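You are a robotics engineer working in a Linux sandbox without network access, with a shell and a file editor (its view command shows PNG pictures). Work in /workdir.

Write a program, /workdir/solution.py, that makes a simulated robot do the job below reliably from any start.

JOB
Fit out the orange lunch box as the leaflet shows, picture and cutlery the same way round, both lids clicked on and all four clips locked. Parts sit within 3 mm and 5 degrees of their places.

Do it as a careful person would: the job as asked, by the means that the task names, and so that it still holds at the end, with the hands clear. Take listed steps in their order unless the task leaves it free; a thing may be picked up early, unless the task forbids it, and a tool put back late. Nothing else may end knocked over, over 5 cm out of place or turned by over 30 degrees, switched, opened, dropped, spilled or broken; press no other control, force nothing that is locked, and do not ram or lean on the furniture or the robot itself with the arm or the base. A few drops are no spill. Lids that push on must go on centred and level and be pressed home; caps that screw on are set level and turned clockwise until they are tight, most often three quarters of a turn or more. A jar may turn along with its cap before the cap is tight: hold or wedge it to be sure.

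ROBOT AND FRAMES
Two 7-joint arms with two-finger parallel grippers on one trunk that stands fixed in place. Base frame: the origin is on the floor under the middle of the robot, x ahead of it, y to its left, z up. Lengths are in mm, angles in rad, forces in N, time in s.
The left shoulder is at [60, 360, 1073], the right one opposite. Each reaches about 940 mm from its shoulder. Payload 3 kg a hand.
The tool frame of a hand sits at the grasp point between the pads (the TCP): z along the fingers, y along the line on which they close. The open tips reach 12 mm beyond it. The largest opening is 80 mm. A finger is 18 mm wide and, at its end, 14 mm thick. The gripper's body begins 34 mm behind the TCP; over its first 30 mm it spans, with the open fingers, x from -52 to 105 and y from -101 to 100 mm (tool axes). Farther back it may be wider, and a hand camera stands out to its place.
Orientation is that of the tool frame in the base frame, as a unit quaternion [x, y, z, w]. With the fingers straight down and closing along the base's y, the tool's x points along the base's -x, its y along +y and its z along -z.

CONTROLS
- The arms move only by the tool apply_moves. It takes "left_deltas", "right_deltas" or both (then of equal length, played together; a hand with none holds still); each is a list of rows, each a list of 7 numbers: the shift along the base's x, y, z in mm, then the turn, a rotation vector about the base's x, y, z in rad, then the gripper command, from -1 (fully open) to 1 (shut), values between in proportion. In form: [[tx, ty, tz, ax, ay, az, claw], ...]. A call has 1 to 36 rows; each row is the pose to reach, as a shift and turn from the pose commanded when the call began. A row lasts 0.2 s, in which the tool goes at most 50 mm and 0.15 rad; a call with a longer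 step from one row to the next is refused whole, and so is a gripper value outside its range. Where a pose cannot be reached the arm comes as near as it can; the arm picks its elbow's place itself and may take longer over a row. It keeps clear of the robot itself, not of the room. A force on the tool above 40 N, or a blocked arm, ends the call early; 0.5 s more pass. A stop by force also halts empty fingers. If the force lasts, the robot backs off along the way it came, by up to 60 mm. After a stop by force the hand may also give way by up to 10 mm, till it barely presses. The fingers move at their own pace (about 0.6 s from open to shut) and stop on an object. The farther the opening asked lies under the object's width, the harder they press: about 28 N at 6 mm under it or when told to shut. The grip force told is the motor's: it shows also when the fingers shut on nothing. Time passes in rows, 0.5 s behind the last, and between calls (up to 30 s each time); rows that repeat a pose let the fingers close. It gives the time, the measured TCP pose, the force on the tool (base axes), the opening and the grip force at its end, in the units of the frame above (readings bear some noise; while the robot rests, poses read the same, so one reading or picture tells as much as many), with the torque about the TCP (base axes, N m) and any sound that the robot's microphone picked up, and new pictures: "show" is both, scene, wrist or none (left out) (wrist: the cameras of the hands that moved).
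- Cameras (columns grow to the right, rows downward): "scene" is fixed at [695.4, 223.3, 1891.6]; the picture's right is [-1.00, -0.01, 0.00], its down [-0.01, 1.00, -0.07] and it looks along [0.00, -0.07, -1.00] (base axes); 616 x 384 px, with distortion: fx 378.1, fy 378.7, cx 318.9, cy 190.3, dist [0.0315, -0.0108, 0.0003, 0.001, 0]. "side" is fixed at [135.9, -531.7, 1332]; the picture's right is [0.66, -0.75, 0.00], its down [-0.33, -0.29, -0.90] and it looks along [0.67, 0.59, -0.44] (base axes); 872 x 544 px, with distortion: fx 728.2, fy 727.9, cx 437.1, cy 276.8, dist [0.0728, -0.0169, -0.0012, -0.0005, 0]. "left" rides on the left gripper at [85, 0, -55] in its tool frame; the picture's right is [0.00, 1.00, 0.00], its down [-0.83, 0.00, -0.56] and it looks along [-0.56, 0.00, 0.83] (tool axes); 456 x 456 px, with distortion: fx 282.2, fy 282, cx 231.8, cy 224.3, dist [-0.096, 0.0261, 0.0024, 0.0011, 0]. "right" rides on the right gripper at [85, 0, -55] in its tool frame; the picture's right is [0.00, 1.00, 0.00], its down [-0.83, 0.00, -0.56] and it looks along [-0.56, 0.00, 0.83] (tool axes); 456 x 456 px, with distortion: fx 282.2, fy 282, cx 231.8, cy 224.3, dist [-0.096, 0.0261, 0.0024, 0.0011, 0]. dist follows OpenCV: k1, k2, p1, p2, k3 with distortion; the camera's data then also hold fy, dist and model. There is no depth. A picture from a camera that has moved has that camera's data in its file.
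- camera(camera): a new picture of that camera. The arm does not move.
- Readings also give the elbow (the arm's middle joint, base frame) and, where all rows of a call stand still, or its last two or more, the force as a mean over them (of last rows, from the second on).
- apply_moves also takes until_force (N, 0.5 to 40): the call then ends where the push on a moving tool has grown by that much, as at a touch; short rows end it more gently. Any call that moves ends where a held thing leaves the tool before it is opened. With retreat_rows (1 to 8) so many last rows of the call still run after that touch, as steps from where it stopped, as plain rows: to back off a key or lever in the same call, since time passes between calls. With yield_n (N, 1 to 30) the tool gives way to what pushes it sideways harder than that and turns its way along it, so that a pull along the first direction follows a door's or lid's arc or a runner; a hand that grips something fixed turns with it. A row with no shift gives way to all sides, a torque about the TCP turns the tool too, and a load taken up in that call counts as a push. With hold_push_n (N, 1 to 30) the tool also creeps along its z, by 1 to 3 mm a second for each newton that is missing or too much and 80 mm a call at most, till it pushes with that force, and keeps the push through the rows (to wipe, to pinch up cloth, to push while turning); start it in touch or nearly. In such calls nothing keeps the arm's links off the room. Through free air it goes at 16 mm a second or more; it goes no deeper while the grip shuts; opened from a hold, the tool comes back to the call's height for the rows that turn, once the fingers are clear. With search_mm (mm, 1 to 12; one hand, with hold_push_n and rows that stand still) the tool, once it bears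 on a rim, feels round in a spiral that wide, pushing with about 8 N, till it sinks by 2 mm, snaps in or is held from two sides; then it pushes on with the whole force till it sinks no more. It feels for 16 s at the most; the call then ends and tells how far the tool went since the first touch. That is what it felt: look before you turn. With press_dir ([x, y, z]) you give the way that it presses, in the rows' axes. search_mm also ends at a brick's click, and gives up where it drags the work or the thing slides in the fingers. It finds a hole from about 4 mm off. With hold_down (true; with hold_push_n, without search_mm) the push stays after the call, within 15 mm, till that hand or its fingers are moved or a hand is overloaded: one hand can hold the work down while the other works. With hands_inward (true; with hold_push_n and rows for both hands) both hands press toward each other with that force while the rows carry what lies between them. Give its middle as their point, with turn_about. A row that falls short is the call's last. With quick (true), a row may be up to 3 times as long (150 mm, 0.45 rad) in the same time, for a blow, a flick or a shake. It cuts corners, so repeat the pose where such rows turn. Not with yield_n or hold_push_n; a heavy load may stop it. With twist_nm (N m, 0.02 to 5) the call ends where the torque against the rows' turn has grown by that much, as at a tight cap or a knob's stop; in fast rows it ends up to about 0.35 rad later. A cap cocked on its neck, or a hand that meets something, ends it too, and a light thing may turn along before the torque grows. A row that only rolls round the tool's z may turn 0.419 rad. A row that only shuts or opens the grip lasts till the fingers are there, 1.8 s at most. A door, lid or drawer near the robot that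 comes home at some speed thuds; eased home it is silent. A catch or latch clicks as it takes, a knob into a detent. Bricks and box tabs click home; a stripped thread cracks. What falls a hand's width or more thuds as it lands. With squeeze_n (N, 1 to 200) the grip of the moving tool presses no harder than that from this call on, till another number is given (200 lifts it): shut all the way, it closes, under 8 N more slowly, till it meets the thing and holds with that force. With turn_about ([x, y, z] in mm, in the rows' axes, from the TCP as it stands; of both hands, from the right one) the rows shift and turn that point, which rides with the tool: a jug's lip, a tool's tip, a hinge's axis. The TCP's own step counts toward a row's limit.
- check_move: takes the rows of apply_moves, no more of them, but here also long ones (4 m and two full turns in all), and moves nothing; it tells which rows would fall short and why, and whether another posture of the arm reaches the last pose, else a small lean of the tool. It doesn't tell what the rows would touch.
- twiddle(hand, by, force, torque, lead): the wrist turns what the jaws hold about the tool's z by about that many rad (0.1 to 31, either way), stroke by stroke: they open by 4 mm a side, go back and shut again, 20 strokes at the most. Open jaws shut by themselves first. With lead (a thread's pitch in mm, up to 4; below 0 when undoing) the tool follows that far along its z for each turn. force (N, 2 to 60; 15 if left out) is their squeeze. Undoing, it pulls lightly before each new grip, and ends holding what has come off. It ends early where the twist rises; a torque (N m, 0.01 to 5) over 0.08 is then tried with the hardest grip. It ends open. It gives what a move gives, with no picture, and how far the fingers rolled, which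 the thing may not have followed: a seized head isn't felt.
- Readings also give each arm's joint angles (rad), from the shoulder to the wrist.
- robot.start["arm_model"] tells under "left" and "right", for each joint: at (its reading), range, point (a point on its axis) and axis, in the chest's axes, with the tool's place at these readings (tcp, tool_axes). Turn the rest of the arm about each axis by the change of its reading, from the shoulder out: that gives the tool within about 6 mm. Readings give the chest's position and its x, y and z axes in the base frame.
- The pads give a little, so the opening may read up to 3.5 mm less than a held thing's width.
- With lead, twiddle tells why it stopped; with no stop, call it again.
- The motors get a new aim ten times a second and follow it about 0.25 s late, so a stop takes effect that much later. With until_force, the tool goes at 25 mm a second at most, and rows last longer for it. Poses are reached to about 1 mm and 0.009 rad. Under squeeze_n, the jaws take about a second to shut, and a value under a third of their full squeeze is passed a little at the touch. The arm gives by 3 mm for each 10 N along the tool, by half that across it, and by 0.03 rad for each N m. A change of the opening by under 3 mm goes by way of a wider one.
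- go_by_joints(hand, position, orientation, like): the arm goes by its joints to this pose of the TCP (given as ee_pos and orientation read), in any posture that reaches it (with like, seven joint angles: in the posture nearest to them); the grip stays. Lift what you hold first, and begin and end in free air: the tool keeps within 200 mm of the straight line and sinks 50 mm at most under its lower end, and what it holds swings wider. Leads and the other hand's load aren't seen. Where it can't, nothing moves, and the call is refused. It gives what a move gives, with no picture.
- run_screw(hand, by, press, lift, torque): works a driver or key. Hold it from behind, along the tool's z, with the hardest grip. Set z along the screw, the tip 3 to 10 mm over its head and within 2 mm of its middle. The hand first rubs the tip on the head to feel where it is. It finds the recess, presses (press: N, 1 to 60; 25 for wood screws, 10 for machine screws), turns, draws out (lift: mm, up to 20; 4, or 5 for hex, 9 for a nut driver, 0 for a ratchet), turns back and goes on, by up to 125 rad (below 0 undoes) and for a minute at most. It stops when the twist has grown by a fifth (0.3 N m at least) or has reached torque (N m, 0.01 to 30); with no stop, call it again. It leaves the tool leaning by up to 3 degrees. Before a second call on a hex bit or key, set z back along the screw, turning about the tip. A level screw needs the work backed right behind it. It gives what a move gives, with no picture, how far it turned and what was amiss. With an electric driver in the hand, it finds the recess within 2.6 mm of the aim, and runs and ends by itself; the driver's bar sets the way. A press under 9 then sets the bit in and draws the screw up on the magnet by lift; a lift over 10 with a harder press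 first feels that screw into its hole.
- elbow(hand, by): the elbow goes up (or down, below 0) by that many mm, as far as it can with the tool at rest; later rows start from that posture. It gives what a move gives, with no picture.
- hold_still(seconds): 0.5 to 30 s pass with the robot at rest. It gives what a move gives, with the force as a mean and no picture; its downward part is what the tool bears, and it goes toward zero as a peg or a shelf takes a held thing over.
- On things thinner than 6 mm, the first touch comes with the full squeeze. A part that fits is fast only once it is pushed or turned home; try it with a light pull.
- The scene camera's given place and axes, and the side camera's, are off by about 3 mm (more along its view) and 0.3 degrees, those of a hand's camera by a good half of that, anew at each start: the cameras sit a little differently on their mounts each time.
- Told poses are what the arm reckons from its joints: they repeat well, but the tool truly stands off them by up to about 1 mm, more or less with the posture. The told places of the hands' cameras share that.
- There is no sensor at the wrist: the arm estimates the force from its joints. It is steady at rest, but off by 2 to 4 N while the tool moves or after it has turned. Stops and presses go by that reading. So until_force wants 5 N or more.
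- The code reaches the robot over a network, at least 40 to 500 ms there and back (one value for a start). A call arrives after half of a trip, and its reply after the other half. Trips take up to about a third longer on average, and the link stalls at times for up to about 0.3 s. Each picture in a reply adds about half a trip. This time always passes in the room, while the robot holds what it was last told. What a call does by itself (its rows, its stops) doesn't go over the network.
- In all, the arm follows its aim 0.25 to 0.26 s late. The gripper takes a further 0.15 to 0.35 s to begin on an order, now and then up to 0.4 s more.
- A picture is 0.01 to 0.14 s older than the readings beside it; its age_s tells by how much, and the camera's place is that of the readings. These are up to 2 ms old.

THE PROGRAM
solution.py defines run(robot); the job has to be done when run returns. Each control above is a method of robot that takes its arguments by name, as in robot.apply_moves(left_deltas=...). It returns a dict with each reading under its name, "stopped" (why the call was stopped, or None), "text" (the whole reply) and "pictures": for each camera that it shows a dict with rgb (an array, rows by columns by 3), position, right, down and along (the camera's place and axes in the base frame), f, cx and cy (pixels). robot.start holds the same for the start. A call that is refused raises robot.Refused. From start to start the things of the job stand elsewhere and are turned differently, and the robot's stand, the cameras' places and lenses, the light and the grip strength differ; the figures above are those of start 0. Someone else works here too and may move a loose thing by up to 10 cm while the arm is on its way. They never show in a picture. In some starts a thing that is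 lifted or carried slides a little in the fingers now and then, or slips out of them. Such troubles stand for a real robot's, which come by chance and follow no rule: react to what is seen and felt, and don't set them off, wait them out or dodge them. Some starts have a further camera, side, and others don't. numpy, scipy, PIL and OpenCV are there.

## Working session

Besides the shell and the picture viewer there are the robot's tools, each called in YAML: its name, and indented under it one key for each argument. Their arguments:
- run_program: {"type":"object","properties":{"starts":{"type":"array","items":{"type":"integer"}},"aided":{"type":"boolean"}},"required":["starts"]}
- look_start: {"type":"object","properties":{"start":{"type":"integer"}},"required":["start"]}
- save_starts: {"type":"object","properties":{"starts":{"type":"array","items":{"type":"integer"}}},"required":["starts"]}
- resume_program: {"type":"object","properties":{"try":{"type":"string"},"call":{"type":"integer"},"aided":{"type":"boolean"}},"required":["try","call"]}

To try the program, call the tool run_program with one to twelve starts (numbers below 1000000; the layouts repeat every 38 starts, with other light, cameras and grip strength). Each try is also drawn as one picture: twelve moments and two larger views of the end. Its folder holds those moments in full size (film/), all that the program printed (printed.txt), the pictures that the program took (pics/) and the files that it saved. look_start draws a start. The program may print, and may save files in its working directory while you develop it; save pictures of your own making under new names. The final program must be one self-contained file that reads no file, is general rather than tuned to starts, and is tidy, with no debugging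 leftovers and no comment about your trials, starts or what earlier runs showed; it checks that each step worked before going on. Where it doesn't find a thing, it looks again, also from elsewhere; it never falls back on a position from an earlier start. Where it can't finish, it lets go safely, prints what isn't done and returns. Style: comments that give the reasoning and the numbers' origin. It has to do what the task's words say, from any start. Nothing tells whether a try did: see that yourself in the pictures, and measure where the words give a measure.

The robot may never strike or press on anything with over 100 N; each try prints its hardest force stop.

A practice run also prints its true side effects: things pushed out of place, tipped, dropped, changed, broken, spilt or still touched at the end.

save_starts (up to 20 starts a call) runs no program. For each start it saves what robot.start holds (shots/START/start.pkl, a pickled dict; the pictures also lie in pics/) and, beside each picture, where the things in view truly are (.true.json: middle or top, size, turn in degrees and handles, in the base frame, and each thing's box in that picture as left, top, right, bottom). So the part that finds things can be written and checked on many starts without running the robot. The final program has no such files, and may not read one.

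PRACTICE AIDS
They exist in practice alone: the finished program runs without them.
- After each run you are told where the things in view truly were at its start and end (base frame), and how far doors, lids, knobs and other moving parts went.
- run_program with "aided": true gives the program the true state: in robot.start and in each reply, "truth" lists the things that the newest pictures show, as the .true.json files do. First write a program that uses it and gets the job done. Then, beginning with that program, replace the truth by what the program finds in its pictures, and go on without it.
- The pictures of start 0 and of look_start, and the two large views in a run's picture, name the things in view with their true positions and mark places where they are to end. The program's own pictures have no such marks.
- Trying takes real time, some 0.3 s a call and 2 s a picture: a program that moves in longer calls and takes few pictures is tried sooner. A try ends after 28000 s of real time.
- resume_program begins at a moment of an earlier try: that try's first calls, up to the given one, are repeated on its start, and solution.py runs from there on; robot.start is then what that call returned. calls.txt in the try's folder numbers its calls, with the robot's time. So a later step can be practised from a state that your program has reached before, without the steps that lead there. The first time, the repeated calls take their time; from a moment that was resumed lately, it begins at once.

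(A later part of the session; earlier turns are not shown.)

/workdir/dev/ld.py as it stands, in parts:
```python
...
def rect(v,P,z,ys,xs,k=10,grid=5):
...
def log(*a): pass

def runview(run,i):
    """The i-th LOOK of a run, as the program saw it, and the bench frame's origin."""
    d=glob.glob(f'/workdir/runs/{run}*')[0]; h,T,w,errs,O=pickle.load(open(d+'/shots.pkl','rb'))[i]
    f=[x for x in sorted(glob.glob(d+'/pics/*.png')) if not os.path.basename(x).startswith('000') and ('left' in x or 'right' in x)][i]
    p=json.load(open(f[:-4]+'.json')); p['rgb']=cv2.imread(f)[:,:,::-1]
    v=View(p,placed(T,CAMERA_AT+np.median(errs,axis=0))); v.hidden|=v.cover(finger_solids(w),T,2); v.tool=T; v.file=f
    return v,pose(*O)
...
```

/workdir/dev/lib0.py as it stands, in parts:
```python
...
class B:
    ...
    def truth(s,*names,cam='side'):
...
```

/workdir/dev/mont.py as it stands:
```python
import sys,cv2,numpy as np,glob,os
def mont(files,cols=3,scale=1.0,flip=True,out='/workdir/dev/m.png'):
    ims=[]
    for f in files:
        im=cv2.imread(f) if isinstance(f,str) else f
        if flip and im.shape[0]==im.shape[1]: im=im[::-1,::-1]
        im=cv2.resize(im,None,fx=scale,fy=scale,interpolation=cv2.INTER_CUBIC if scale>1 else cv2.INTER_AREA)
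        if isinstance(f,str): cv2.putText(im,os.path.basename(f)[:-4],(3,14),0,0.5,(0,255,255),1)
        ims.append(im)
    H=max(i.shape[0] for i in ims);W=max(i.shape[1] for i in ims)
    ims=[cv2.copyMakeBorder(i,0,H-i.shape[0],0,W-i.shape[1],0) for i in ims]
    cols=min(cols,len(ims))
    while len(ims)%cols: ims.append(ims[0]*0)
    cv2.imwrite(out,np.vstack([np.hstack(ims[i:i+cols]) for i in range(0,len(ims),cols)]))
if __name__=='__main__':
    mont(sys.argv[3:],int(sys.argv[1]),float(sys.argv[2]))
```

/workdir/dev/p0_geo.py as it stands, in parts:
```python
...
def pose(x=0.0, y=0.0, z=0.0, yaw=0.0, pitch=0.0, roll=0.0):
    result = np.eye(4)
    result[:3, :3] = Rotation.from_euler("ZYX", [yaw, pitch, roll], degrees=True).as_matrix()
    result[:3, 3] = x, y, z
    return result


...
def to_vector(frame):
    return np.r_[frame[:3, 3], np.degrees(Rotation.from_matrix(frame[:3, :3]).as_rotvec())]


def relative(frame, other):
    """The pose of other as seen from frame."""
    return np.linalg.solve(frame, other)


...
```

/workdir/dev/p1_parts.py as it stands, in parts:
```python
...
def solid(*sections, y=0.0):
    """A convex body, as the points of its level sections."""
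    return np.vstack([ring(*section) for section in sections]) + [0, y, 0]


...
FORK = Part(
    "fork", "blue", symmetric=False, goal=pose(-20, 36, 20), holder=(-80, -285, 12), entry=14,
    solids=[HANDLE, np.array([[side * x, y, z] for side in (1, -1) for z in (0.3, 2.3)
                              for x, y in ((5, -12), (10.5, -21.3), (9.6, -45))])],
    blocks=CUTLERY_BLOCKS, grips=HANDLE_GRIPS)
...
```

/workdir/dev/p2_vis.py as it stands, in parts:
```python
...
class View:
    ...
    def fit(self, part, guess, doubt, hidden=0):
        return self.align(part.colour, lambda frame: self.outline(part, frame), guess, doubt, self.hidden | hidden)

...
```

```bash
cd /workdir/dev && sed -n 1,260p p5_job.py
```

```text
# ----------------------------------------------------------------------- job

HOVER = 80       # from here a part is in the middle of the hand camera's picture
CARRY = 70       # a carried part's underside over the board: 20 mm over the box's rim
TRIES = 6        # at each step

# Where a clip is wiped shut: shut fingers go down with their side 8 mm outside its hinge.
CLIPS = {"near clip": (-82, 0), "far clip": (82, 0), "right clip": (0, -126), "left clip": (0, 126)}

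# Free places on the board, within both arms' reach, for handing a part over.
HAND_OVER = [(x, y) for x in (-75, -60, -88) for y in (-180, -165, -195, -150)]


@dataclass
class Held:
    part: Part
    grip: Grip
    pose: np.ndarray   # the part's pose in the tool frame


class Job:
    def __init__(self, robot):
        self.robot = robot
        self.heard = []
        self.arms = [Arm(robot, name, self.heard) for name in ("left", "right")]
        self.arm = self.arms[0]   # the one at work; the other rests
        self.bench = Bench(pose(700, 0, 770))   # until the box is seen: a bench in front of the robot
        self.held = None
        self.placed = set()       # parts seen in their places
        self.clicked = set()      # lids and clips heard to take
        self.failures = Counter()

    # ---- moving

    def room(self, without=None):
        """A function that tells how far a hand, with its load, keeps from everything else."""
        gap = self.bench.clearance(without)

        def at(arm, tool, opening):
            balls = arm.balls(tool, opening)
            if self.held:
                load = placed(tool @ self.held.pose, np.vstack([corners(b) for b in self.held.part.blocks]))
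                balls = np.r_[balls, np.c_[load, np.zeros(len(load))]]
            return gap(balls)
        return at

    def routes(self, start, target):
        """Straight; else over the top; else with the hand turned in the open, in front of the box."""
        yield [target]
        for rise, drop in itertools.product((0, 50, 120), repeat=2):
            up, down = raised(start, rise), raised(target, drop)
            yield [up, down, target]
            for x, y in ((-60, -200), (-220, -300), (-220, -100)):
                gate = placed(self.bench.frame, (x, y, 0))[:2]
                yield [up, *(pose(*gate - end[:2, 3]) @ end for end in (up, down)), down, target]

    def travel(self, target, opening=None):
        """Take the working hand to a pose by a way that keeps 8 mm clear, or as clear as its ends are."""
        arm, room = self.arm, self.room()
        width = arm.width if opening is None else max(arm.width, opening)
        need = min(9, room(arm, arm.aim, width), room(arm, target, width)) - 1
        for route in self.routes(arm.aim, target):
            if all(arm.reaches(row, slack=5) and room(arm, row, width) > need
                   for row in arm.path([arm.aim, *route], 12)):
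                arm.opening = arm.opening if opening is None else opening
                return arm.move(*route, step=30 if self.held else 45)
        raise Trouble(f"no free way for the {arm.name} arm")

    def free_arms(self):
        """The working arm, then the other unless a load ties the work to the first."""
        return [self.arm] + [arm for arm in self.arms if arm is not self.arm and not self.held]

    def use(self, arm):
        if arm is not self.arm:
            self.travel(self.arm.rest)
            self.arm = arm

    # ---- looking

    def look_at(self, point, height):
        """A picture of a point, from about that far over it, by whichever hand gets there."""
        room = self.room()
        for back in (0, 40, 80, 120, 170):
            for arm in self.free_arms():
                way = (arm.shoulder - point) * [1, 1, 0]
                for yaw, aside in itertools.product((0, -30, 30), (0, 50, 100)):
                    tool = hand(*point + back * way / np.linalg.norm(way) + [0, aside, height + back / 2], yaw)
                    if arm.reaches(tool) and room(arm, tool, 80) > 10:
                        self.use(arm)
                        self.travel(tool, None if self.held else 80)
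                        return self.without_load(arm.look())
        return None

    def without_load(self, view):
        if self.held:
            view.hidden |= view.cover(map(corners, self.held.part.blocks), self.arm.pose @ self.held.pose, 3)
        return view

    def first_views(self):
        """The pictures at the start; then new ones with the arms drawn back, and from along the bench."""
        pictures = self.robot.start["pictures"]
        yield from [arm.view(pictures[arm.name]) for arm in self.arms]
        yield View(pictures["scene"])
        for arm in self.arms:
            arm.move(hand(arm.rest[0, 3], *arm.aim[1:3, 3]))
        yield View(self.robot.camera(camera="scene")["pictures"]["scene"])
        for y in (400, 200, 50):
            self.arm.move(hand(550, y, 1080))
            yield self.arm.look()

    def feel_board(self):
        """How much higher the board is than it looked. The shallow grips need
        that to half a millimetre, which only a touch gives."""
        tool = self.fingertips_to([self.bench.frame @ hand(-95, 0, TIPS)], 15)
        touched = self.arm.feel(tool, beyond=7)
        error = (self.arm.pose - tool)[2, 3]
        log('board', error)  #DBG
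        self.arm.move(raised(tool, CARRY), step=25)
        return error if touched and abs(error) < 4 else 0.0

    def find_box(self):
        bench = self.bench
        if not any(bench.update(view, BOX) for view in self.first_views()):
            raise Trouble("the orange box is nowhere to be seen")
        for near in (False, True):
            box = bench.where[BOX]
            bench.frame = bench.where[BOX] = pose(*box[:3, 3], wrapped(yaw_of(box), 180))
            if not near:
                self.arm = self.arms[1]
                self.use(self.arms[0])
                view = self.look_at(box[:3, 3], 170)
                bench.where[BOX], match, _ = view.fit(BOX, bench.frame, (10, 10, 10, 0.3, 0.3, 5))
                if match < MATCH:
                    raise Trouble("the orange box is not where it seemed to be")
        bench.frame = bench.where[BOX] = raised(bench.frame, self.feel_board())
        # Its outline is the same both ways round; the cradles tell the cutlery end.
        turned = bench.frame @ pose(yaw=180)
        log('roughness', view.roughness(CRADLES, turned), view.roughness(CRADLES, bench.frame), to_vector(bench.frame)); ORIGIN[:] = bench.frame[:3, 3]  #DBG
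        if view.roughness(CRADLES, turned) > 1.5 * view.roughness(CRADLES, bench.frame):
            bench.where[BOX] = turned
        # The board's holders are the first places to look; no part is gripped unseen.
        bench.where.update({part: bench.frame @ pose(*part.holder) for part in PARTS if part.holder})

    def search(self, needed):
        """Look over the work area, spot by spot, until every part's place is known."""
        bench = self.bench
        spots = [(20, -330), (0, -160), (0, 0), (90, -330), (0, -450), (-70, -300), (0, 250), (110, -450), (0, 420)]
        for spot, height in [(spot, height) for height in (190, 110) for spot in spots]:
            missing = [part for part in PARTS if part not in bench.where]
            if not missing or (height < 190 and needed not in missing):
                break
            view = self.look_at(placed(bench.frame, (*spot, 0)), height)
            for part in missing if view else ():
                bench.update(view, part)
        if needed not in bench.where:
            raise Trouble(f"the {needed.name} is nowhere to be seen")

    def goal(self, part):
        """Where a part belongs. The tub lid goes where the tub is, and then they go together."""
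        if part is TUB_LID and TUB_LID not in self.clicked:
            return self.bench.where[TUB] @ relative(TUB.goal, TUB_LID.goal)
        return self.bench.where[BOX] @ part.goal

    def inspect(self, latest=None):
        """Look into the box and note which parts are in their places. The job allows 3 mm
        and 5 degrees; part of that is kept for the camera's error, and more for the latest part."""
        bench = self.bench
        view = self.look_at(bench.where[BOX][:3, 3], 160)
        if view is None or not (bench.holds(LID) or bench.update(view, BOX)):
            raise Trouble("the box is out of sight")
        for part in [LID] if bench.holds(LID) else reversed(CONTENTS):
            if not bench.holds(part) or (part is TUB and bench.holds(TUB_LID)):
                continue
            self.placed.discard(part)
            if not bench.update(view, part):
                continue
            if part in self.clicked:   # a lid hides what it is on, but shows where that is
                base = BOX if part is LID else TUB
                bench.shift(base, bench.where[part] @ relative(part.goal, base.goal))
            off, turned = min((apart(goal, bench.where[part]) for goal in part.turns(self.goal(part))),
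                              key=lambda errors: errors[1])
            log('INSPECT', part.name, '%.1f mm %.1f deg' % (off, turned), to_vector(relative(self.goal(part), bench.where[part])))  #DBG
            if off < (1.6 if part is latest else 2.3) and turned < 3.5:
                self.placed.add(part)

    # ---- taking and putting

    def effort(self, arm, grip, tool, opening, room):
        """How awkward it is to take or leave a part with the tool there; infinite where it can't be done."""
        poses = tool, tool @ pose(z=-HOVER), raised(tool, 20)
        if not all(map(arm.reaches, poses)):
            return np.inf
        gap = min(room(arm, at, opening) for at in poses)
        if gap < -1.2:   # about what the places are known to
            return np.inf
        return (grip.cost + max(0, arm.stretch(tool) - 660) / 15 + max(0, 1 - gap)
                + abs(arm.twist(tool)[1]) / 100 + 3 * self.failures[arm, grip])

    def ways_in(self, part, room):
        """The arms and grips that can put a part in its place, each with the effort."""
        for arm, grip in itertools.product(self.arms, part.grips):
            effort = min(self.effort(arm, grip, goal @ np.linalg.inv(grip.hang), grip.leave, room)
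                         for goal in part.turns(self.goal(part)))
            if effort < np.inf:
                yield effort + (arm is not self.arm) / 2, arm, grip

    def ranked(self, frame, ways, room):
        """Those of these ways that can take a part at this pose, the easiest first."""
        ways = [(more + self.effort(arm, grip, frame @ grip.tool, grip.enter, room), arm, grip)
                for more, arm, grip in ways]
        return sorted((way for way in ways if way[0] < np.inf), key=lambda way: way[0])

    def free_spots(self, part, room):
        """Poses on the board from which a part can be put in, each with the effort."""
        gap, ways = self.bench.clearance(part), list(self.ways_in(part, room))
        body = np.vstack([corners(cuboid) for cuboid in part.blocks]) + [0, 0, 6]
        for (x, y), yaw in itertools.product(HAND_OVER, range(0, 360, 30)):
            spot = self.bench.frame @ pose(x, y, yaw=yaw)
            if gap(np.c_[placed(spot, body), np.full(len(body), 4)]) > 0:
                yield from [(effort, spot) for effort, _, _ in self.ranked(spot, ways, room)[:1]]

    def best_spot(self, arm, grip, spots, room):
        """The easiest of these spots to set a part down on, or None."""
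        efforts = [more + self.effort(arm, grip, spot @ np.linalg.inv(grip.hang), grip.leave, room)
                   for more, spot in spots]
        return spots[np.argmin(efforts)][1] if min(efforts, default=np.inf) < np.inf else None

    def plan(self, part):
        """The arm and grip to take a part with, and where to set it down if they can't put it in."""
        at, room = self.bench.where[part], self.room(part)
        for _, arm, grip in self.ranked(at, self.ways_in(part, room), room):
            if part is not TUB_LID or lean(at) < 3 or self.bench.holds(part):   # its grip is too shallow for a tilt
                return arm, grip, None
        spots = list(self.free_spots(part, room))
        for _, arm, grip in self.ranked(at, itertools.product([0], self.arms, part.spare_grips + part.grips), room):
            if (spot := self.best_spot(arm, grip, spots, room)) is not None:
                return arm, grip, spot
        return None

    def approach(self, part):
        """Bring a hand over a part and see that it is still there, for it may
        have been moved while the arm was on its way. Gives the plan."""
        bench = self.bench
        for _ in range(5):
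            self.search(part)
            expected, plan = bench.where[part], self.plan(part)
            if plan is None:   # perhaps it was seen poorly
                if view := self.look_at(expected[:3, 3], 110):
                    bench.update(view, part)
                continue
            arm, grip, spot = plan
            log('PLAN', part.name, arm.name, to_vector(grip.tool @ DOWN), grip.width, None if spot is None else to_vector(relative(bench.frame, spot)))  #DBG
            self.use(arm)
            self.travel(expected @ grip.tool @ pose(z=-HOVER), grip.enter)
            if (bench.update(arm.look(), part) and max(apart(expected, bench.where[part])) < 6
                    and self.ranked(bench.where[part], [(0, arm, grip)], self.room(part))):
                return plan
        raise Trouble(f"neither hand can take the {part.name} as it lies")

    def take(self, part):
```

```bash
cd /workdir/dev && sed -n 260,500p p5_job.py; cat ld.py mock.py exp0.py ed.py lg
```

```text
    def take(self, part):
        """Pick a part up; gives the spot to hand it over at, or None if it can go straight in."""
        bench = self.bench
        arm, grip, spot = self.approach(part)
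        tool = bench.where[part] @ grip.tool
        beside = tool @ pose(x=grip.butt)
        arm.move(beside @ pose(z=-24))
        if arm.feel(beside):
            if relative(beside, arm.pose)[2, 3] < -2:
                self.failures[arm, grip] += 1
                raise Trouble(f"the fingers met something over the {part.name}")
            tool = tool @ pose(z=relative(tool, arm.pose)[2, 3] - 0.7)   # off the surface it lies on
            arm.move(tool)
        if grip.butt:
            arm.move(tool @ pose(x=-1.5), step=2)
        arm.fingers(grip.hold)
        if abs(arm.width - grip.width) > 2:
            self.failures[arm, grip] += 1
            width = arm.width
            arm.fingers(grip.enter)
            raise Trouble(f"the grip on the {part.name} reads {width} mm instead of {grip.width}")
        x, _, z = relative(arm.pose, bench.where.pop(part) @ grip.tool)[:3, 3]
        self.held = Held(part, grip, pose(x, 0, z) @ grip.hang)
        self.placed.discard(part)
        arm.move(raised(arm.aim, 20), step=7)
        arm.move(arm.aim @ pose(z=(CARRY - 15) / arm.aim[2, 2]), step=25)   # back the way the hand came
        return spot

    def check_load(self, view):
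        """Measure how the part sits in the hand. It can slide along the pads and swing
        between them, but they fix it across."""
        held, tool = self.held, self.arm.pose
        if abs(self.arm.width - held.grip.width) > 1.5:
            raise Trouble(f"the {held.part.name} has slipped")
        if held.part is not DIVIDER:   # that is seen edge-on, and its slot seats it however it hangs
            frame, match, seen = view.align(held.part.colour, lambda at: view.outline(held.part, at @ held.pose),
                                            tool, (2, 1, 2, 2, 3, 1), view.hidden)
            log('  in hand', held.part.name, '%.2f seen %.2f' % (match, seen), to_vector(relative(tool, frame)), 'off nominal', to_vector(relative(tool, frame) @ held.pose @ np.linalg.inv(held.grip.hang)))  #DBG
            if match < MATCH:
                raise Trouble(f"the {held.part.name} doesn't sit in the hand as it should")
            held.pose = relative(tool, frame) @ held.pose

    def holding_at(self, frames):
        """The easiest tool pose that holds the load at one of these poses."""
        tools = [frame @ np.linalg.inv(self.held.pose) for frame in frames]
        return min(tools, key=lambda tool: (not self.arm.reaches(tool), abs(self.arm.twist(tool)[1])))

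    def let_go(self):
        arm, held = self.arm, self.held
        self.bench.where[held.part] = arm.pose @ held.pose
        self.held = None
        if held.part is TUB_LID and self.bench.holds(TUB_LID):
            # The fingers have room to open only 5 mm higher. There they meet the box's
            # rim, and must come off it again or they would lift the box.
            arm.move(raised(arm.aim, self.bench.frame[2, 3] + 58 - arm.aim[2, 3]), step=3)
            arm.fingers(held.grip.leave)
            arm.fingers(held.grip.leave - 3.2)
        else:
            arm.fingers(held.grip.leave)
        arm.move(arm.aim @ pose(x=held.grip.butt, z=-5), arm.aim @ pose(x=held.grip.butt, z=-45), step=15)

    def hand_over(self, spot):
        """Set the load down where the other hand, or a better grip, can take it."""
        arm = self.arm
        self.travel(raised(self.holding_at([spot]), CARRY))
        self.check_load(arm.look())
        target = self.holding_at([spot])
        arm.move(raised(target, 12), step=25)
        arm.feel(target, beyond=4)
        self.let_go()

    def put_aside(self):
        """Set down a load that hangs in an unknown way, feeling for the board from high up."""
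        held, self.held = self.held, None
        room = self.room()
        spot = self.best_spot(self.arm, held.grip, list(self.free_spots(held.part, room)), room)
        self.held = held
        if spot is not None:
            self.travel(raised(self.holding_at([spot]), CARRY))
        self.arm.feel(raised(self.arm.aim, -CARRY), beyond=6)
        self.let_go()

    def put_in(self):
        """Lower the load into its place, aiming by one picture that shows both."""
        arm, bench, part = self.arm, self.bench, self.held.part
        for _ in range(4):
            expected = self.holding_at(part.turns(self.goal(part)))
            self.travel(raised(expected, CARRY))
            view = arm.look()
            self.check_load(view)
            bases = (BOX, TUB) if part is TUB_LID else (BOX,)
            if not all(bench.confirm(self.without_load(view), base) for base in bases):
                self.inspect()
                if self.to_do()[0] is not part:
                    raise Trouble("the box's contents have shifted")
                continue
            target = self.holding_at(part.turns(self.goal(part)))
            arm.move(raised(target, part.entry), step=20)
            self.heard.clear()
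            arm.feel(target, beyond=4)
            short = arm.pose[2, 3] - target[2, 3]
            log('PUT', part.name, 'short %.1f' % short, (arm.pose - target)[:2, 3], self.heard)  #DBG
            self.note_snap(part)
            if short < part.guided or part in self.clicked:
                return self.let_go()
            arm.move(raised(arm.aim, CARRY - short), step=15)
        raise Trouble(f"the {part.name} does not go in")

    # ---- lids and clips

    def note_snap(self, lid):
        """A lid snaps as it takes and pops as it comes off again."""
        for sound in self.heard:
            if sound == "snap":
                self.clicked.add(lid)
            elif sound == "pop":
                self.clicked.discard(lid)

    def fingertips_to(self, tools, height, opening=0):
        """Bring the fingertips to stand that far short of the first pose that an arm reaches, and give it."""
        for tool, arm in itertools.product(tools, self.free_arms()):
            if arm.reaches(tool) and arm.reaches(tool @ pose(z=-height)):
                self.use(arm)
                self.travel(tool @ pose(z=-height), opening)
                if abs(arm.width - opening) > 2:
                    arm.fingers(opening)
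                self.heard.clear()
                return tool
        raise Trouble("it is out of reach")

    def fingertips_on(self, lid, frame, opening=0):
        """The same for the middle of a lid's top, with the least turn of the hand."""
        top = corners(lid.blocks[0])[:, 2].max()
        tools = [frame @ hand(z=top + TIPS, yaw=yaw) for yaw in range(0, 360, 90)]
        return self.fingertips_to(sorted(tools, key=lambda tool: apart(tool, self.arm.aim)[1]), 20, opening)

    def press_home(self, lid):
        tool = self.fingertips_on(lid, self.goal(lid))
        for force in (TOUCH, 12, 20):
            self.arm.feel(raised(tool, 2), beyond=5 + force / 2, force=force)
            log('PRESS', lid.name, 'short %.1f' % (self.arm.pose - tool)[2, 3], self.heard)  #DBG
            self.arm.move(raised(tool, 12), step=6)
            self.note_snap(lid)
            if lid in self.clicked:
                return

    def slide_tub_lid(self):
        """No finger fits beside the tub's lid, but two fingertips on top take it along,
        and the tub too once it has clicked. The arm's give turns 1 mm into 3 N."""
        arm, lid = self.arm, self.bench.where[TUB_LID]
        goal = min(TUB_LID.turns(self.goal(TUB_LID)), key=lambda frame: apart(frame, lid)[1])
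        lid = pose(*lid[:3, 3], yaw_of(lid))
        arm.feel(self.fingertips_on(TUB_LID, lid, opening=20), beyond=6)
        start = raised(arm.aim, -1)
        end = goal @ relative(lid, start)
        arm.move(start, raised(end, (start - end)[2, 3]), step=1)
        arm.move(raised(arm.aim, 20), step=5)
        self.note_snap(TUB_LID)

    def lock(self, clip):
        """Wipe a clip down. Where the arm is too short for that, the hand slants as little as it can."""
        x, y = CLIPS[clip]
        lid = self.bench.where[LID]
        lid = pose(*lid[:3, 3], wrapped(yaw_of(lid), 180))
        tool = self.fingertips_to([lid @ hand(x, y + aside, 3, pitch=pitch)
                                   for pitch in range(0, 21, 2) for aside in ((0, 15, 30) if x else [0])], 37)
        self.arm.feel(tool, force=15)
        away = pose(*(tool - lid)[:2, 3] / 25) @ self.arm.aim   # so as not to brush it open again
        self.arm.move(away, away @ pose(z=-42), step=12)
        log('CLIP', clip, self.heard)  #DBG
        self.note_snap(LID)
        if "click" in self.heard:
            self.clicked.add(clip)

    # ---- the whole job

    def to_do(self):
        """What is not done yet, in the leaflet's order."""
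        steps = [part for part in PARTS
                 if part not in self.placed or (part in (TUB_LID, LID) and part not in self.clicked)]
        return steps + [clip for clip in CLIPS if clip not in self.clicked]

    def fetch(self, part):
        for _ in range(3):
            spot = self.take(part)
            if spot is None:
                return self.put_in()
            self.hand_over(spot)
        raise Trouble(f"no grip on the {part.name} fits into the box")

    def do(self, step):
        if step in CLIPS:
            self.lock(step)
            if not self.to_do():
                self.inspect()
            return
        at = self.bench.where.get(step)
        if step is TUB_LID and at is not None and apart(at, self.goal(step))[0] < 20 and lean(at) < 12:
            self.slide_tub_lid()
        elif step not in self.placed:
            self.fetch(step)
        if step in (TUB_LID, LID) and step not in self.clicked:
            self.press_home(step)
        self.inspect(latest=step)

    def recover(self):
        """After trouble: put down what is held and get the hand into the open."""
        arm = self.arm
        if self.held and abs(arm.width - self.held.grip.width) > 1.5:
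            self.held = None
        if self.held:
            self.put_aside()
        arm.move(raised(arm.aim, max(5, self.bench.frame[2, 3] + 110 - arm.aim[2, 3])), step=15)

    def run(self):
        self.find_box()
        tries = Counter()
        while self.to_do() and tries[step := self.to_do()[0]] < TRIES:
            tries[step] += 1
            log('STEP', getattr(step, 'name', step))  #DBG
            try:
                self.do(step)
            except (Trouble, self.robot.Refused) as trouble:
                print(f"{getattr(step, 'name', step)}: {trouble}")
                log('TROUBLE', trouble)  #DBG
                self.recover()


def run(robot):
    job = Job(robot)
    for stage in (job.run, job.recover, lambda: job.travel(job.arm.rest)):
        try:
            stage()
        except (Trouble, robot.Refused) as trouble:
            print(trouble)
    left = [getattr(step, "name", step) for step in job.to_do()]
    print("Not done: " + ", ".join(left) if left else "The lunch box is fitted out and locked.")
import pickle,glob,os,json,time
from tr import *
from mont import mont
for f in ('p0_geo','p1_parts','p2_vis','p3_arm','p4_bench'): exec(open(f'/workdir/dev/{f}.py').read())
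np.set_printoptions(suppress=True,precision=2,linewidth=200)
def toolof(rep,h):
    T=pose(*rep[h+'_ee_pos']); T[:3,:3]=Rotation.from_quat(rep[h+'_orientation']).as_matrix(); return T
def draw(v,im=None,k=2):
    if im is None: im=cv2.resize((v.rgb[:,:,::-1]*255*(1-.4*v.hidden[:,:,None])).astype(np.uint8),None,fx=k,fy=k,interpolation=cv2.INTER_CUBIC)
    if not hasattr(v,'last'): return im
    px,n,o,f,s,m=v.last
    for p,ff,ss,mm in zip(px,f,s,m):
        q=((p+.5)*k).astype(int)
        if ss and 0<=q[0]<im.shape[1] and 0<=q[1]<im.shape[0]: im[q[1],q[0]]=(0,255,0) if mm else (255,0,255); im[q[1]-1,q[0]]=im[q[1],q[0]]
    return im
def getview(s,i):
    st,REC=pickle.load(open(f'/workdir/runs/014_start{s}/rec.pkl','rb')); X,Y,_=truth(s)['orange lunch box']['centre']
    h,tag,rep,rr=REC[i];T=toolof(rep,h); v=View(rr['pictures'][h],placed(T,CAMERA_AT))
    T0=toolof(st,h); e=View(st['pictures'][h],placed(T0,CAMERA_AT)).camera_error(T0,80); v.eye=placed(T,CAMERA_AT+e); v.hidden|=v.cover(finger_solids(80),T,3)
    return v,pose(X,Y,769)
def rect(v,P,z,ys,xs,k=10,grid=5):
    y=np.arange(ys[1],ys[0],-1/k);x=np.arange(xs[1],xs[0],-1/k); G=np.stack([*np.meshgrid(x,y,indexing='ij'),np.full((len(x),len(y)),z)],-1)
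    im=np.ascontiguousarray((np.clip(cv2.remap(v.rgb,v.project(placed(P,G)).astype(np.float32),None,cv2.INTER_CUBIC),0,1)[:,:,::-1]*255).astype(np.uint8))
    for gy in range(int(np.ceil(ys[0]/grid))*grid,int(ys[1]),grid):
        if gy%10==0: cv2.putText(im,str(gy),(int((ys[1]-gy)*k)-8,10),0,.35,(255,255,255))
        for gx in range(int(np.ceil(xs[0]/grid))*grid,int(xs[1]),grid):
            cv2.circle(im,(int(round((ys[1]-gy)*k)),int(round((xs[1]-gx)*k))),1,(255,255,0),-1)
            if gx%10==0: cv2.putText(im,str(gx),(0,int((xs[1]-gx)*k)+3),0,.35,(255,255,255))
    return im

NAMES={BOX:('orange lunch box',25),LID:('balloon lunch box lid',5),DIVIDER:('lunch box divider',22),TUB:('pickle tub',16),TUB_LID:('pickle tub lid',6),FORK:('small fork',2),SPOON:('small spoon',3)}
def err(part,P,TT):
    n,h=NAMES[part]; t=TT[n]
    return np.r_[placed(P,[0,0,h])-t['centre'],wrapped(yaw_of(P)-t['yaw']-90,180 if part.symmetric or part is BOX else 360),lean(P)-t['tilt']]
def log(*a): pass

def runview(run,i):
    """The i-th LOOK of a run, as the program saw it, and the bench frame's origin."""
    d=glob.glob(f'/workdir/runs/{run}*')[0]; h,T,w,errs,O=pickle.load(open(d+'/shots.pkl','rb'))[i]
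    f=[x for x in sorted(glob.glob(d+'/pics/*.png')) if not os.path.basename(x).startswith('000') and ('left' in x or 'right' in x)][i]
    p=json.load(open(f[:-4]+'.json')); p['rgb']=cv2.imread(f)[:,:,::-1]
    v=View(p,placed(T,CAMERA_AT+np.median(errs,axis=0))); v.hidden|=v.cover(finger_solids(w),T,2); v.tool=T; v.file=f
    return v,pose(*O)
def overlay(v,part,F,k=3,half=(300,300),at=None):
    im=cv2.resize((v.rgb[:,:,::-1]*255).astype(np.uint8),None,fx=k,fy=k,interpolation=cv2.INTER_CUBIC)
    for p in v.project(v.outline(part,F)[0]): cv2.circle(im,tuple(((p+.5)*k).astype(int).tolist()),0,(0,255,255),1)
    c=(v.project(F[:3,3] if at is None else placed(F,at))*k).astype(int)-half; c=np.maximum(c,0)
    return im[c[1]:c[1]+2*half[1],c[0]:c[0]+2*half[0]][::-1,::-1]
"""Kinematic stand-in with flat-shaded pictures, for finding slips in the logic."""
import runpy,sys,os,time,numpy as np,cv2
from tr import *
os.makedirs('/tmp/mock',exist_ok=True); os.chdir('/tmp/mock')
globals().update({k:v for k,v in runpy.run_path('/workdir/solution.py').items() if not k.startswith('__')})
NAMES={BOX:('orange lunch box',25),LID:('balloon lunch box lid',5),DIVIDER:('lunch box divider',22),TUB:('pickle tub',16),TUB_LID:('pickle tub lid',6),FORK:('small fork',2),SPOON:('small spoon',3)}
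COL={BOX:(200,110,20),LID:(170,200,210),DIVIDER:(210,200,195),TUB:(40,130,40),TUB_LID:(210,180,20),FORK:(40,100,190),SPOON:(210,200,195)}
A0=np.array([[0,1,0],[-.8265,0,-.5629],[-.5629,0,.8265]])
def truepose(n):
    TT=truth(n); b=np.array(TT['lunch box work board']['centre'])+[20,0,-10]; B=pose(*b); W={BOX:B}
    for p in PARTS:
        if p.holder: W[p]=B@pose(*p.holder); continue
        t=TT[NAMES[p][0]]; c=np.array(t['centre'])-b; tl=t['tilt']
        v=[tl,0,0] if abs(c[1]+380)<abs(c[0]-85) else [0,tl,0]
        W[p]=from_vector(np.r_[t['centre'],v])@pose(yaw=t['yaw']+90)@pose(z=-NAMES[p][1])
    return W
class M:
    class Refused(Exception): pass
    def __init__(s,n,hook=None):
        s.s=dict(start(n)); s.W=truepose(n); s.B=s.W[BOX].copy(); s.held={}; s.calls=0; s.pics=0; s.hook=hook; s.snap=set(); s.clips=set()
        s.T={h:pose(*s.s[h+'_ee_pos'])@DOWN for h in('left','right')}; s.w={h:80. for h in s.T}
        s.fixed={c:p for c,p in s.s['pictures'].items() if c not in s.T}
        s.start=dict(s.s,pictures={c:s.pic(c) for c in s.s['pictures']})
    def pic(s,c):
        if c in s.T:
            T=s.T[c]; A=A0@T[:3,:3].T; p=dict(position=placed(T,CAMERA_AT+[1,-1,1.5]),right=A[0],down=A[1],along=A[2],f=282,cx=228,cy=228,rgb=np.zeros((456,456,3),np.uint8))
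        else: p=dict(s.fixed[c],dist=[0]*5)
        v=View(p); H,W=p['rgb'].shape[:2]; im=np.full((H*3,W*3,3),(90,75,60),np.uint8)
        def fill(pts,F,col):
            P=placed(F,pts); z=(P-v.eye)@v.axes[2]-15
            if z.min()<0: P=np.array([a+(b-a)*za/(za-zb) for a,za in zip(P,z) for b,zb in zip(P,z) if za>0>zb]+list(P[z>0]))
            if len(P)>2: cv2.fillConvexPoly(im,cv2.convexHull(np.int32(np.round((v.project(P)-20+.5)*3-.5))),col)
        fill(corners(block((-125,85),(-380,380),(-1,0))),s.B,(100,105,108))
        for part in sorted(s.W,key=lambda q:-1e9 if q is BOX else placed(s.W[q],np.vstack(q.solids))[:,2].max()):
            F=s.W[part]
            if part is LID:
                for k,b in zip([None,'far clip','near clip','left clip','right clip'],part.blocks):
                    if k not in s.clips: fill(corners(b),F,(200,30,25))
            if part is DIVIDER: fill(solid((50.3,1.4,.1,43.7),(45,1.4,.1,0)),F,(140,135,130) if lean(F)<45 else COL[part])
            for so in part.solids: fill(so,F,COL[part])
            if part is BOX:
                for b in CRADLES: fill(corners(b),F,(150,75,10))
            for col,pt in part.marks: fill(ring(12,12,12,0)+pt,F,dict(red=(200,30,25),green=(40,130,40))[col])
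        if c in s.T:
            w=s.w[c]/2
            for sg in(1,-1):
                fill(corners(block((-9,9),sorted((sg*(w+9.3),sg*(w+14))),(-20,10))),T,(170,170,170)); fill(corners(block((-9,9),sorted((sg*w,sg*(w+9.3))),(-4.1,10))),T,(30,30,30))
        im=cv2.GaussianBlur(cv2.resize(im,(W,H),interpolation=cv2.INTER_AREA),(0,0),.6)
        return dict(p,rgb=im)
    def camera(s,camera): s.pics+=1; return dict(pictures={camera:s.pic(camera)},text='',stopped=None)
    def floor(s,part,F):
        b=Bench(s.B); b.where[BOX]=s.W[BOX]; return b.level(part,F[:3,3])
    def elbow(s,hand,by): return dict(s.s)
    def apply_moves(s,until_force=None,**k):
        s.calls+=1; s.s=dict(s.s,stopped=None,text='')
        for h in s.T:
            r=k.get(h+'_deltas')
            if r is None: continue
            r=np.array([[0]*7]+r); assert len(r)<=37,len(r); assert abs(r[:,6]).max()<=1
            d=np.diff(r,axis=0); assert np.linalg.norm(d[:,:3],axis=1).max()<=50 and np.linalg.norm(d[:,3:6],axis=1).max()<=.15
            T0=s.T[h]
            for row in r[1:]:
                T=from_vector(np.r_[0,0,0,np.degrees(row[3:6])])@T0; T[:3,3]=T0[:3,3]+row[:3]; s.T[h]=T; s.s['t']+=.2
                if h in s.held:
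                    part,g,rel=s.held[h]; s.W[part]=T@rel
                    if part is TUB_LID and part in s.snap: s.W[TUB]=s.W[part]@pose(z=-29)
                    if until_force and placed(s.W[part],np.vstack([corners(b) for b in part.blocks]+[np.zeros((1,3))]))[:,2].min()<s.floor(part,s.W[part]): s.s['stopped']='touch'; break
                elif until_force and s.w[h]<1:
                    if T[2,3]<781: s.s['stopped']='touch'
                    for part,top in((LID,10),(TUB_LID,12)):
                        x,y,z=relative(s.W[part],T)[:3,3]
                        if np.hypot(x,y)<10 and z<top+12: s.s['stopped']='touch'; s.s['text']='heard: snap'; s.snap.add(part)
                    x,y,z=relative(s.W[LID],T)[:3,3]
                    for n,c in CLIPS.items():
                        if abs(x-c[0])<3 and abs(y-c[1])<(40 if c[0] else 3) and z<6 and n not in s.clips: s.clips.add(n); s.s['text']='heard: click'
                    if s.s['stopped']: break
            want=40-40*r[-1,6]
            if h in s.held:
                part,g,rel=s.held[h]
                if (want>g.width)!=(g.hold>g.width):
                    del s.held[h]; F=s.W[part]
                    if lean(F)<20 and not any(v[0] is part for v in s.held.values()): s.W[part]=pose(*F[:2,3],s.floor(part,F),yaw_of(F))
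            else:
                for part in PARTS:
                    for g in part.grips+part.spare_grips:
                        if abs(g.hold-want)<.1 and abs(s.w[h]-g.enter)<.1 and max(apart(s.W[part]@g.tool,T))<4.5: s.held[h]=part,g,relative(T,s.W[part])
            s.w[h]=s.held[h][1].width if h in s.held else want
            if s.hook: s.hook(s,h)
            s.s[h+'_ee_pos']=T[:3,3].tolist(); s.s[h+'_orientation']=Rotation.from_matrix(T[:3,:3]).as_quat().tolist(); s.s[h+'_grip_width']=s.w[h]
        return s.s
    def report(s):
        return ' '.join('%s %.1f'%(p.name,apart(s.W[BOX]@p.goal,s.W[p])[0]) for p in PARTS)+' calls %d pics %d'%(s.calls,s.pics)
if __name__=='__main__':
    for n in map(int,sys.argv[1:]):
        t=time.time(); m=M(n); run(m); print(n,m.report(),'%.0f s'%(time.time()-t))

def resumed(robot,n,camerr_run):
    import pickle,glob
    st=pickle.load(open(f'/workdir/shots/{n}/start.pkl','rb'))
    robot.start['arm_model']=st['arm_model']
    j=Job(robot)
    for a in j.arms:
        a.reply=st; a.view(st['pictures'][a.name]); a.reply=robot.start; a.opening=a.width
    return j
def true(robot,cam='left'):
    T=robot.camera(camera=cam)['truth']; T=T['things'] if isinstance(T,dict) else T
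    return {t['name']:(*t['centre'],t['yaw'],t.get('tilt')) for t in T if t['name'] in('pickle tub','pickle tub lid','orange lunch box')}
def ed(f,*pairs):
    f='/workdir/dev/'+f; s=open(f).read()
    for a,b in zip(pairs[::2],pairs[1::2]):
        assert s.count(a)==1,(f,s.count(a),a)
        s=s.replace(a,b)
    open(f,'w').write(s)
def between(f,a,b,new):
    f='/workdir/dev/'+f; s=open(f).read(); i=s.index(a); j=s.index(b,i+1) if b else len(s)
    open(f,'w').write(s[:i]+new+s[j:])
#!/bin/bash
# lg RUN : the log, shortened
cat /workdir/runs/$1*/log.txt | sed 's/stopped in row \([0-9]*\).*changed by.*/TOUCH\1/; s/  */ /g; s/\[ /[/g; s/ \]/]/g; s/-0\. /0 /g; s/0\. /0 /g; s/lunch //' 
```

```bash
cd /workdir/dev && ./lg 023 | grep -n -E "^(STEP|INSPECT|PUT|PRESS|CLIP|TROUBLE|PLAN)|in hand|measure (fork|spoon)|LOOK|confirm" | sed -n 40,80p | cut -c1-230; cat tr.py
```

```text
132: measure fork free 0.88 flat 0.84 seen 1.00 [-78.9 -284.7 12. 0 0 -0.] free-flat [0 1.8 2.4 3.2 0.2 0.]
139: LOOK 14 | div 684 167 794 y-1 t0 | tub 683 130 788 y0 t0 | spoon 647 -100 784 y0 t0 | fork 663 220 862 y0 t0 | tlid 683 130 807 y180 t0 | lid 675 435 799 y0 t0 | box 684 185 794 y-1 t0
140: in hand fork 0.83 seen 0.50 [1.5 -0.2 -1.3 -0.1 1.4 0.] off nominal [2.4 -0.2 -0.9 -0.1 1.4 0.]
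141: confirm orange box 0.89 seen 0.91 [0 0.6 -0.8 0 0.1 -0.3]
144:PUT fork short 1.7 [-0.2 -0.2] []
148: LOOK 15 | div 684 167 794 y-1 t0 | tub 683 130 788 y0 t0 | spoon 647 -100 784 y0 t0 | fork 664 219 791 y-1 t0 | tlid 683 130 807 y180 t0 | lid 675 435 799 y0 t0 | box 684 185 794 y-1 t0
150: measure fork free 0.90 flat 0.89 seen 1.00 [-21.4 34.4 20 0 0 -0.8] free-flat [1.3 0.1 -3. 4.9 -14.3 0.6]
151:INSPECT fork 1.7 mm 0.3 deg [-0.2 -1.6 0 0 0 -0.3]
153:INSPECT tub lid 0.4 mm 1.0 deg [0 -0.4 0 0 0 1.]
155:INSPECT divider 0.5 mm 0.1 deg [0.3 0.4 0 0 0 0.1]
156:STEP fork
157:PLAN fork left [0 16. 10 0 0 -90.] 8.8 None
159: LOOK 16 | div 684 167 794 y-1 t0 | tub 683 130 788 y0 t0 | spoon 647 -100 784 y0 t0 | fork 664 219 791 y-1 t0 | tlid 683 130 807 y180 t0 | lid 675 435 799 y0 t0 | box 684 185 794 y-1 t0
160: measure fork free 0.94 flat 0.86 seen 1.00 [-21.2 33.7 20 0 0 -1.] free-flat [0 3.1 4.6 4.6 0 0.]
167: LOOK 17 | div 684 167 794 y0 t0 | tub 683 130 788 y0 t0 | spoon 647 -100 784 y0 t0 | fork 663 219 857 y-1 t4 | tlid 683 130 807 y181 t0 | lid 675 435 799 y0 t0 | box 683 185 794 y0 t0
168: in hand fork 0.85 seen 0.52 [0.9 -0.3 3.4 0.2 -2.3 0.1] off nominal [0.6 -0.3 3.8 0.2 -2.3 0.1]
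169: confirm orange box 0.97 seen 0.91 [-0.9 0.4 -0.4 0.1 0 0.3]
172:PUT fork short 1.5 [0.4 0.1] []
176: LOOK 18 | div 684 167 794 y0 t0 | tub 683 130 788 y0 t0 | spoon 647 -100 784 y0 t0 | fork 663 218 791 y0 t0 | tlid 683 130 807 y180 t0 | lid 675 435 799 y0 t0 | box 683 185 794 y0 t0
178: measure fork free 0.90 flat 0.87 seen 1.00 [-21.5 33.6 20 0 0 -0.5] free-flat [1.3 0 -2.7 5.1 -17.2 0.7]
179:INSPECT fork 2.5 mm 0.4 deg [0.8 -2.3 0 0 0 -0.4]
181:INSPECT tub lid 0.7 mm 0.6 deg [0.3 -0.7 0 0 0 0.6]
183:INSPECT divider 0.7 mm 0.1 deg [0.7 0.1 0 0 0 0.1]
184:STEP fork
185:PLAN fork left [0 16. 10 0 0 -90.] 8.8 None
187: LOOK 19 | div 684 167 794 y0 t0 | tub 683 130 788 y0 t0 | spoon 647 -100 784 y0 t0 | fork 663 218 791 y0 t0 | tlid 683 130 807 y180 t0 | lid 675 435 799 y0 t0 | box 683 185 794 y0 t0
188: measure fork free 0.94 flat 0.85 seen 1.00 [-21.4 33.2 20 0 0 -0.5] free-flat [0 3.1 4.7 4.6 0.4 0.]
195: LOOK 20 | div 684 167 794 y0 t0 | tub 683 130 788 y0 t0 | spoon 647 -100 784 y0 t0 | fork 662 218 857 y0 t5 | tlid 683 130 807 y180 t0 | lid 675 435 799 y0 t0 | box 683 185 794 y0 t0
196: in hand fork 0.82 seen 0.53 [0.4 -0.1 3.2 0.4 -3.2 0.] off nominal [0.4 -0.1 2.8 0.4 -3.2 0.]
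197: confirm orange box 0.96 seen 0.91 [0.5 0.5 -0.6 0.1 0.1 -0.3]
200:PUT fork short 2.4 [0.2 -0.3] []
203: LOOK 21 | div 684 167 794 y0 t0 | tub 683 130 788 y0 t0 | spoon 647 -100 784 y0 t0 | fork 663 218 859 y0 t0 | tlid 683 130 807 y180 t0 | lid 675 435 799 y0 t0 | box 683 185 794 y0 t0
204: in hand fork 0.82 seen 0.52 [-0.4 0.2 0.1 0.1 1.6 0.] off nominal [0 0.1 2.9 0.6 -1.6 0.]
205: confirm orange box 0.98 seen 0.87 [0.2 0.4 -0.3 0 0 -0.1]
208:PUT fork short 2.1 [0.6 0.4] []
211: LOOK 22 | div 684 167 794 y0 t0 | tub 683 130 788 y0 t0 | spoon 647 -100 784 y0 t0 | fork 663 220 859 y-1 t0 | tlid 683 130 807 y180 t0 | lid 675 435 799 y0 t0 | box 683 185 794 y0 t0
212: in hand fork 0.84 seen 0.51 [-0.4 -0.1 0.2 0.2 1.5 0.1] off nominal [-0.3 -0.1 3.1 0.8 -0.1 0.1]
213: confirm orange box 0.92 seen 0.90 [-0.2 0.2 -0.5 0.1 0 -0.1]
216:PUT fork short 1.9 [0.8 -0.3] []
219: LOOK 23 | div 684 167 794 y0 t0 | tub 683 130 788 y0 t0 | spoon 647 -100 784 y0 t0 | fork 663 219 860 y0 t1 | tlid 683 130 807 y180 t0 | lid 675 435 799 y0 t0 | box 683 185 794 y0 t0
220: in hand fork 0.85 seen 0.49 [-0.3 0 -0.1 0.3 1. -0.1] off nominal [-0.6 -0.1 3. 1.1 0.9 0.1]
import json,glob,pickle
def truth(s):
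    T={}
    for f in sorted(glob.glob(f'/workdir/shots/{s}/pics/*.true.json')):
        for t in json.load(open(f))['things']: T[t['name']]=t
    return T
def start(s): return pickle.load(open(f'/workdir/shots/{s}/start.pkl','rb'))
```

```bash
cd /workdir/dev && cat > t.py <<'E'
from ld import *
v,O=runview('023',13)
F=O@pose(-80,-285,12); S=O@pose(-38,-285,12)
print(O[:3,3], truth(2)['small fork'],truth(2)['small spoon'], truth(2)['orange lunch box'])
a=rect(v,F,2.3,(-55,55),(-20,62),k=10)
cv2.imwrite('m.png',a)
E
python3 t.py
```

```text
[684.02 184.6  769.  ] {'name': 'small fork', 'centre': [605.0, -100.0, 783.0], 'size': [90.0, 21.0, 4.0], 'yaw': -90.0, 'tilt': 0, 'foot_top_z': [781.0, 785.0], 'box': [532, 281, 568, 300]} {'name': 'small spoon', 'centre': [647.0, -100.0, 784.0], 'size': [90.0, 24.0, 6.0], 'yaw': -90.0, 'tilt': 0, 'foot_top_z': [781.0, 787.0], 'box': [509, 274, 544, 294]} {'name': 'orange lunch box', 'centre': [685.0, 185.0, 794.0], 'size': [203.0, 125.0, 50.0], 'yaw': -90.0, 'tilt': 0, 'foot_top_z': [769.0, 819.0], 'box': [312, 287, 465, 379]}
```

View /workdir/dev/m.png

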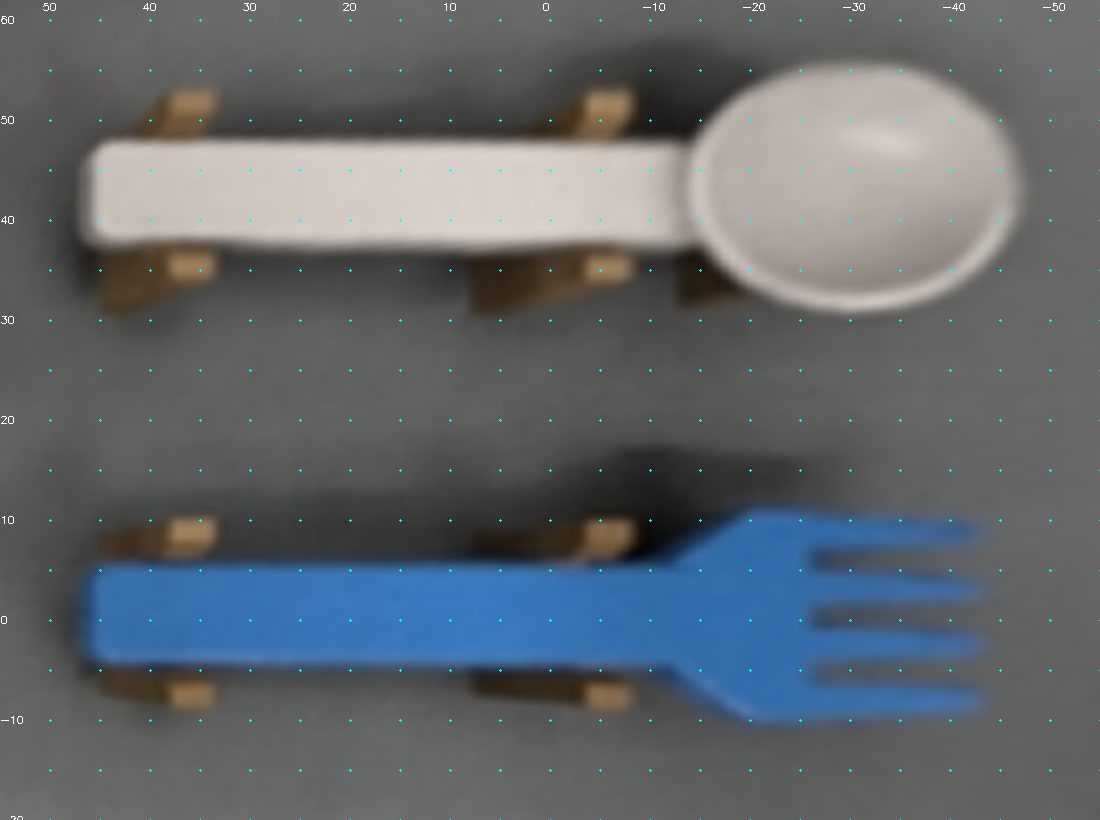

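```bash
cd /workdir/dev && cat >> ld.py <<'E'

def looks(run):
    """Truth logged at each LOOK: {i: {name: (x,y,z,yaw,tilt)}}"""
    out={}
    for l in open(glob.glob(f'/workdir/runs/{run}*')[0]+'/log.txt'):
        if l.startswith('  LOOK'):
            a=l.split('|'); out[int(a[0].split()[1])]={b.split()[0]:np.array([float(x.lstrip('yt')) for x in b.split()[1:]]) for b in a[1:]}
    return out
E
cat > t.py <<'E'
from ld import *
L=looks('023')
def head(tip=-45): return np.array([[side * x, y, z] for side in (1, -1) for z in (0.3, 2.3) for x, y in ((5, -12.6), (10.5, -21.3), (9.4, tip))])
H2=solid((4.75, 30, 1.5, 1), (4.75, 30, 1.5, 3.6), y=14.6)
V={'old':FORK,'notips':replace(FORK,sharp=lambda p,e:p[:,1]>-40),'notipsH2':replace(FORK,solids=[H2,head()],sharp=lambda p,e:p[:,1]>-40),'44H2':replace(FORK,solids=[H2,head(-44)])}
for i in range(13,max(L)+1):
    v,O=runview('023',i)
    if 'fork' not in L[i]: continue
    t=L[i]['fork']; F=pose(*t[:3]-[0,0,2],t[3]); held=t[2]>820
    if t[4]>1: continue
    s='%d %s '%(i,'held' if held else 'h%d'%(v.tool[2,3]-t[2]))
    for n,m in V.items():
        G,ma,se=v.fit(m,F,(3,3,.1,.1,.1,3))
        s+='| %s %.2f %s '%(n,ma,to_vector(relative(F,G))[[0,1]])
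    print(s)
E
python3 t.py
```

```text
13 h87 | old 0.83 [-0.49 -0.11] | notips 0.88 [-0.5  -0.24] | notipsH2 0.90 [-0.5   0.19] | 44H2 0.89 [-0.5   0.38] 
14 held | old 0.71 [0.   0.58] | notips 0.89 [0.   0.56] | notipsH2 0.91 [0.03 1.41] | 44H2 0.82 [0.01 1.46] 
15 h138 | old 0.90 [-1.39 -0.  ] | notips 0.94 [-1.39 -0.09] | notipsH2 0.97 [-1.43  0.02] | 44H2 0.91 [-1.45 -0.14] 
16 h88 | old 0.86 [-1.11 -0.79] | notips 0.95 [-1.11 -0.81] | notipsH2 0.96 [-1.11 -0.44] | 44H2 0.90 [-1.11 -0.38] 
18 h137 | old 0.88 [-0.54  0.24] | notips 0.93 [-0.54  0.13] | notipsH2 0.96 [-0.61  0.23] | 44H2 0.89 [-0.63  0.17] 
19 h88 | old 0.86 [-0.26 -0.3 ] | notips 0.95 [-0.26 -0.32] | notipsH2 0.95 [-0.25  0.03] | 44H2 0.90 [-0.25  0.11] 
21 held | old 0.74 [0.2 0.3] | notips 0.91 [0.19 0.24] | notipsH2 0.91 [0.21 0.95] | 44H2 0.79 [0.22 0.94] 
22 held | old 0.79 [-0.28  0.17] | notips 0.92 [-0.27  0.11] | notipsH2 0.92 [-0.28  0.88] | 44H2 0.79 [-0.27  0.82] 
23 held | old 0.85 [-0.68  1.09] | notips 0.93 [-0.66  1.08] | notipsH2 0.93 [-0.68  1.92] | 44H2 0.80 [-0.67  1.81] 
24 h138 | old 0.88 [-0.06 -0.51] | notips 0.94 [-0.06 -0.51] | notipsH2 0.98 [-0.14 -0.39] | 44H2 0.92 [-0.16 -0.6 ] 
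25 h87 | old 0.86 [-0.27 -0.64] | notips 0.96 [-0.27 -0.67] | notipsH2 0.95 [-0.27 -0.3 ] | 44H2 0.89 [-0.27 -0.25] 
27 held | old 0.74 [0.15 0.62] | notips 0.89 [0.16 0.57] | notipsH2 0.90 [0.17 1.31] | 44H2 0.80 [0.18 1.29] 
28 held | old 0.82 [-0.57  1.1 ] | notips 0.92 [-0.58  1.05] | notipsH2 0.93 [-0.58  1.87] | 44H2 0.81 [-0.57  1.79] 
29 h138 | old 0.86 [-0.72 -0.  ] | notips 0.93 [-0.71  0.04] | notipsH2 0.97 [-0.8   0.13] | 44H2 0.90 [-0.82  0.02] 
30 h87 | old 0.86 [-0.61 -0.92] | notips 0.94 [-0.61 -0.94] | notipsH2 0.95 [-0.62 -0.59] | 44H2 0.89 [-0.61 -0.53] 
32 h137 | old 0.87 [-0.12 -0.4 ] | notips 0.93 [-0.11 -0.43] | notipsH2 0.96 [-0.23 -0.28] | 44H2 0.89 [-0.24 -0.37] 
33 h88 | old 0.86 [ 0.21 -0.74] | notips 0.95 [ 0.21 -0.76] | notipsH2 0.95 [ 0.21 -0.39] | 44H2 0.89 [ 0.2  -0.32] 
35 held | old 0.73 [-0.38  0.94] | notips 0.90 [-0.38  0.91] | notipsH2 0.90 [-0.33  1.63] | 44H2 0.80 [-0.33  1.62] 
36 held | old 0.78 [-0.66  0.95] | notips 0.91 [-0.66  0.92] | notipsH2 0.92 [-0.64  1.69] | 44H2 0.78 [-0.64  1.63] 
37 held | old 0.80 [0.39 1.37] | notips 0.93 [0.38 1.32] | notipsH2 0.94 [0.4  2.13] | 44H2 0.82 [0.41 2.07] 
38 h138 | old 0.87 [-0.41  0.29] | notips 0.92 [-0.41  0.24] | notipsH2 0.96 [-0.45  0.38] | 44H2 0.91 [-0.49  0.14] 
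```

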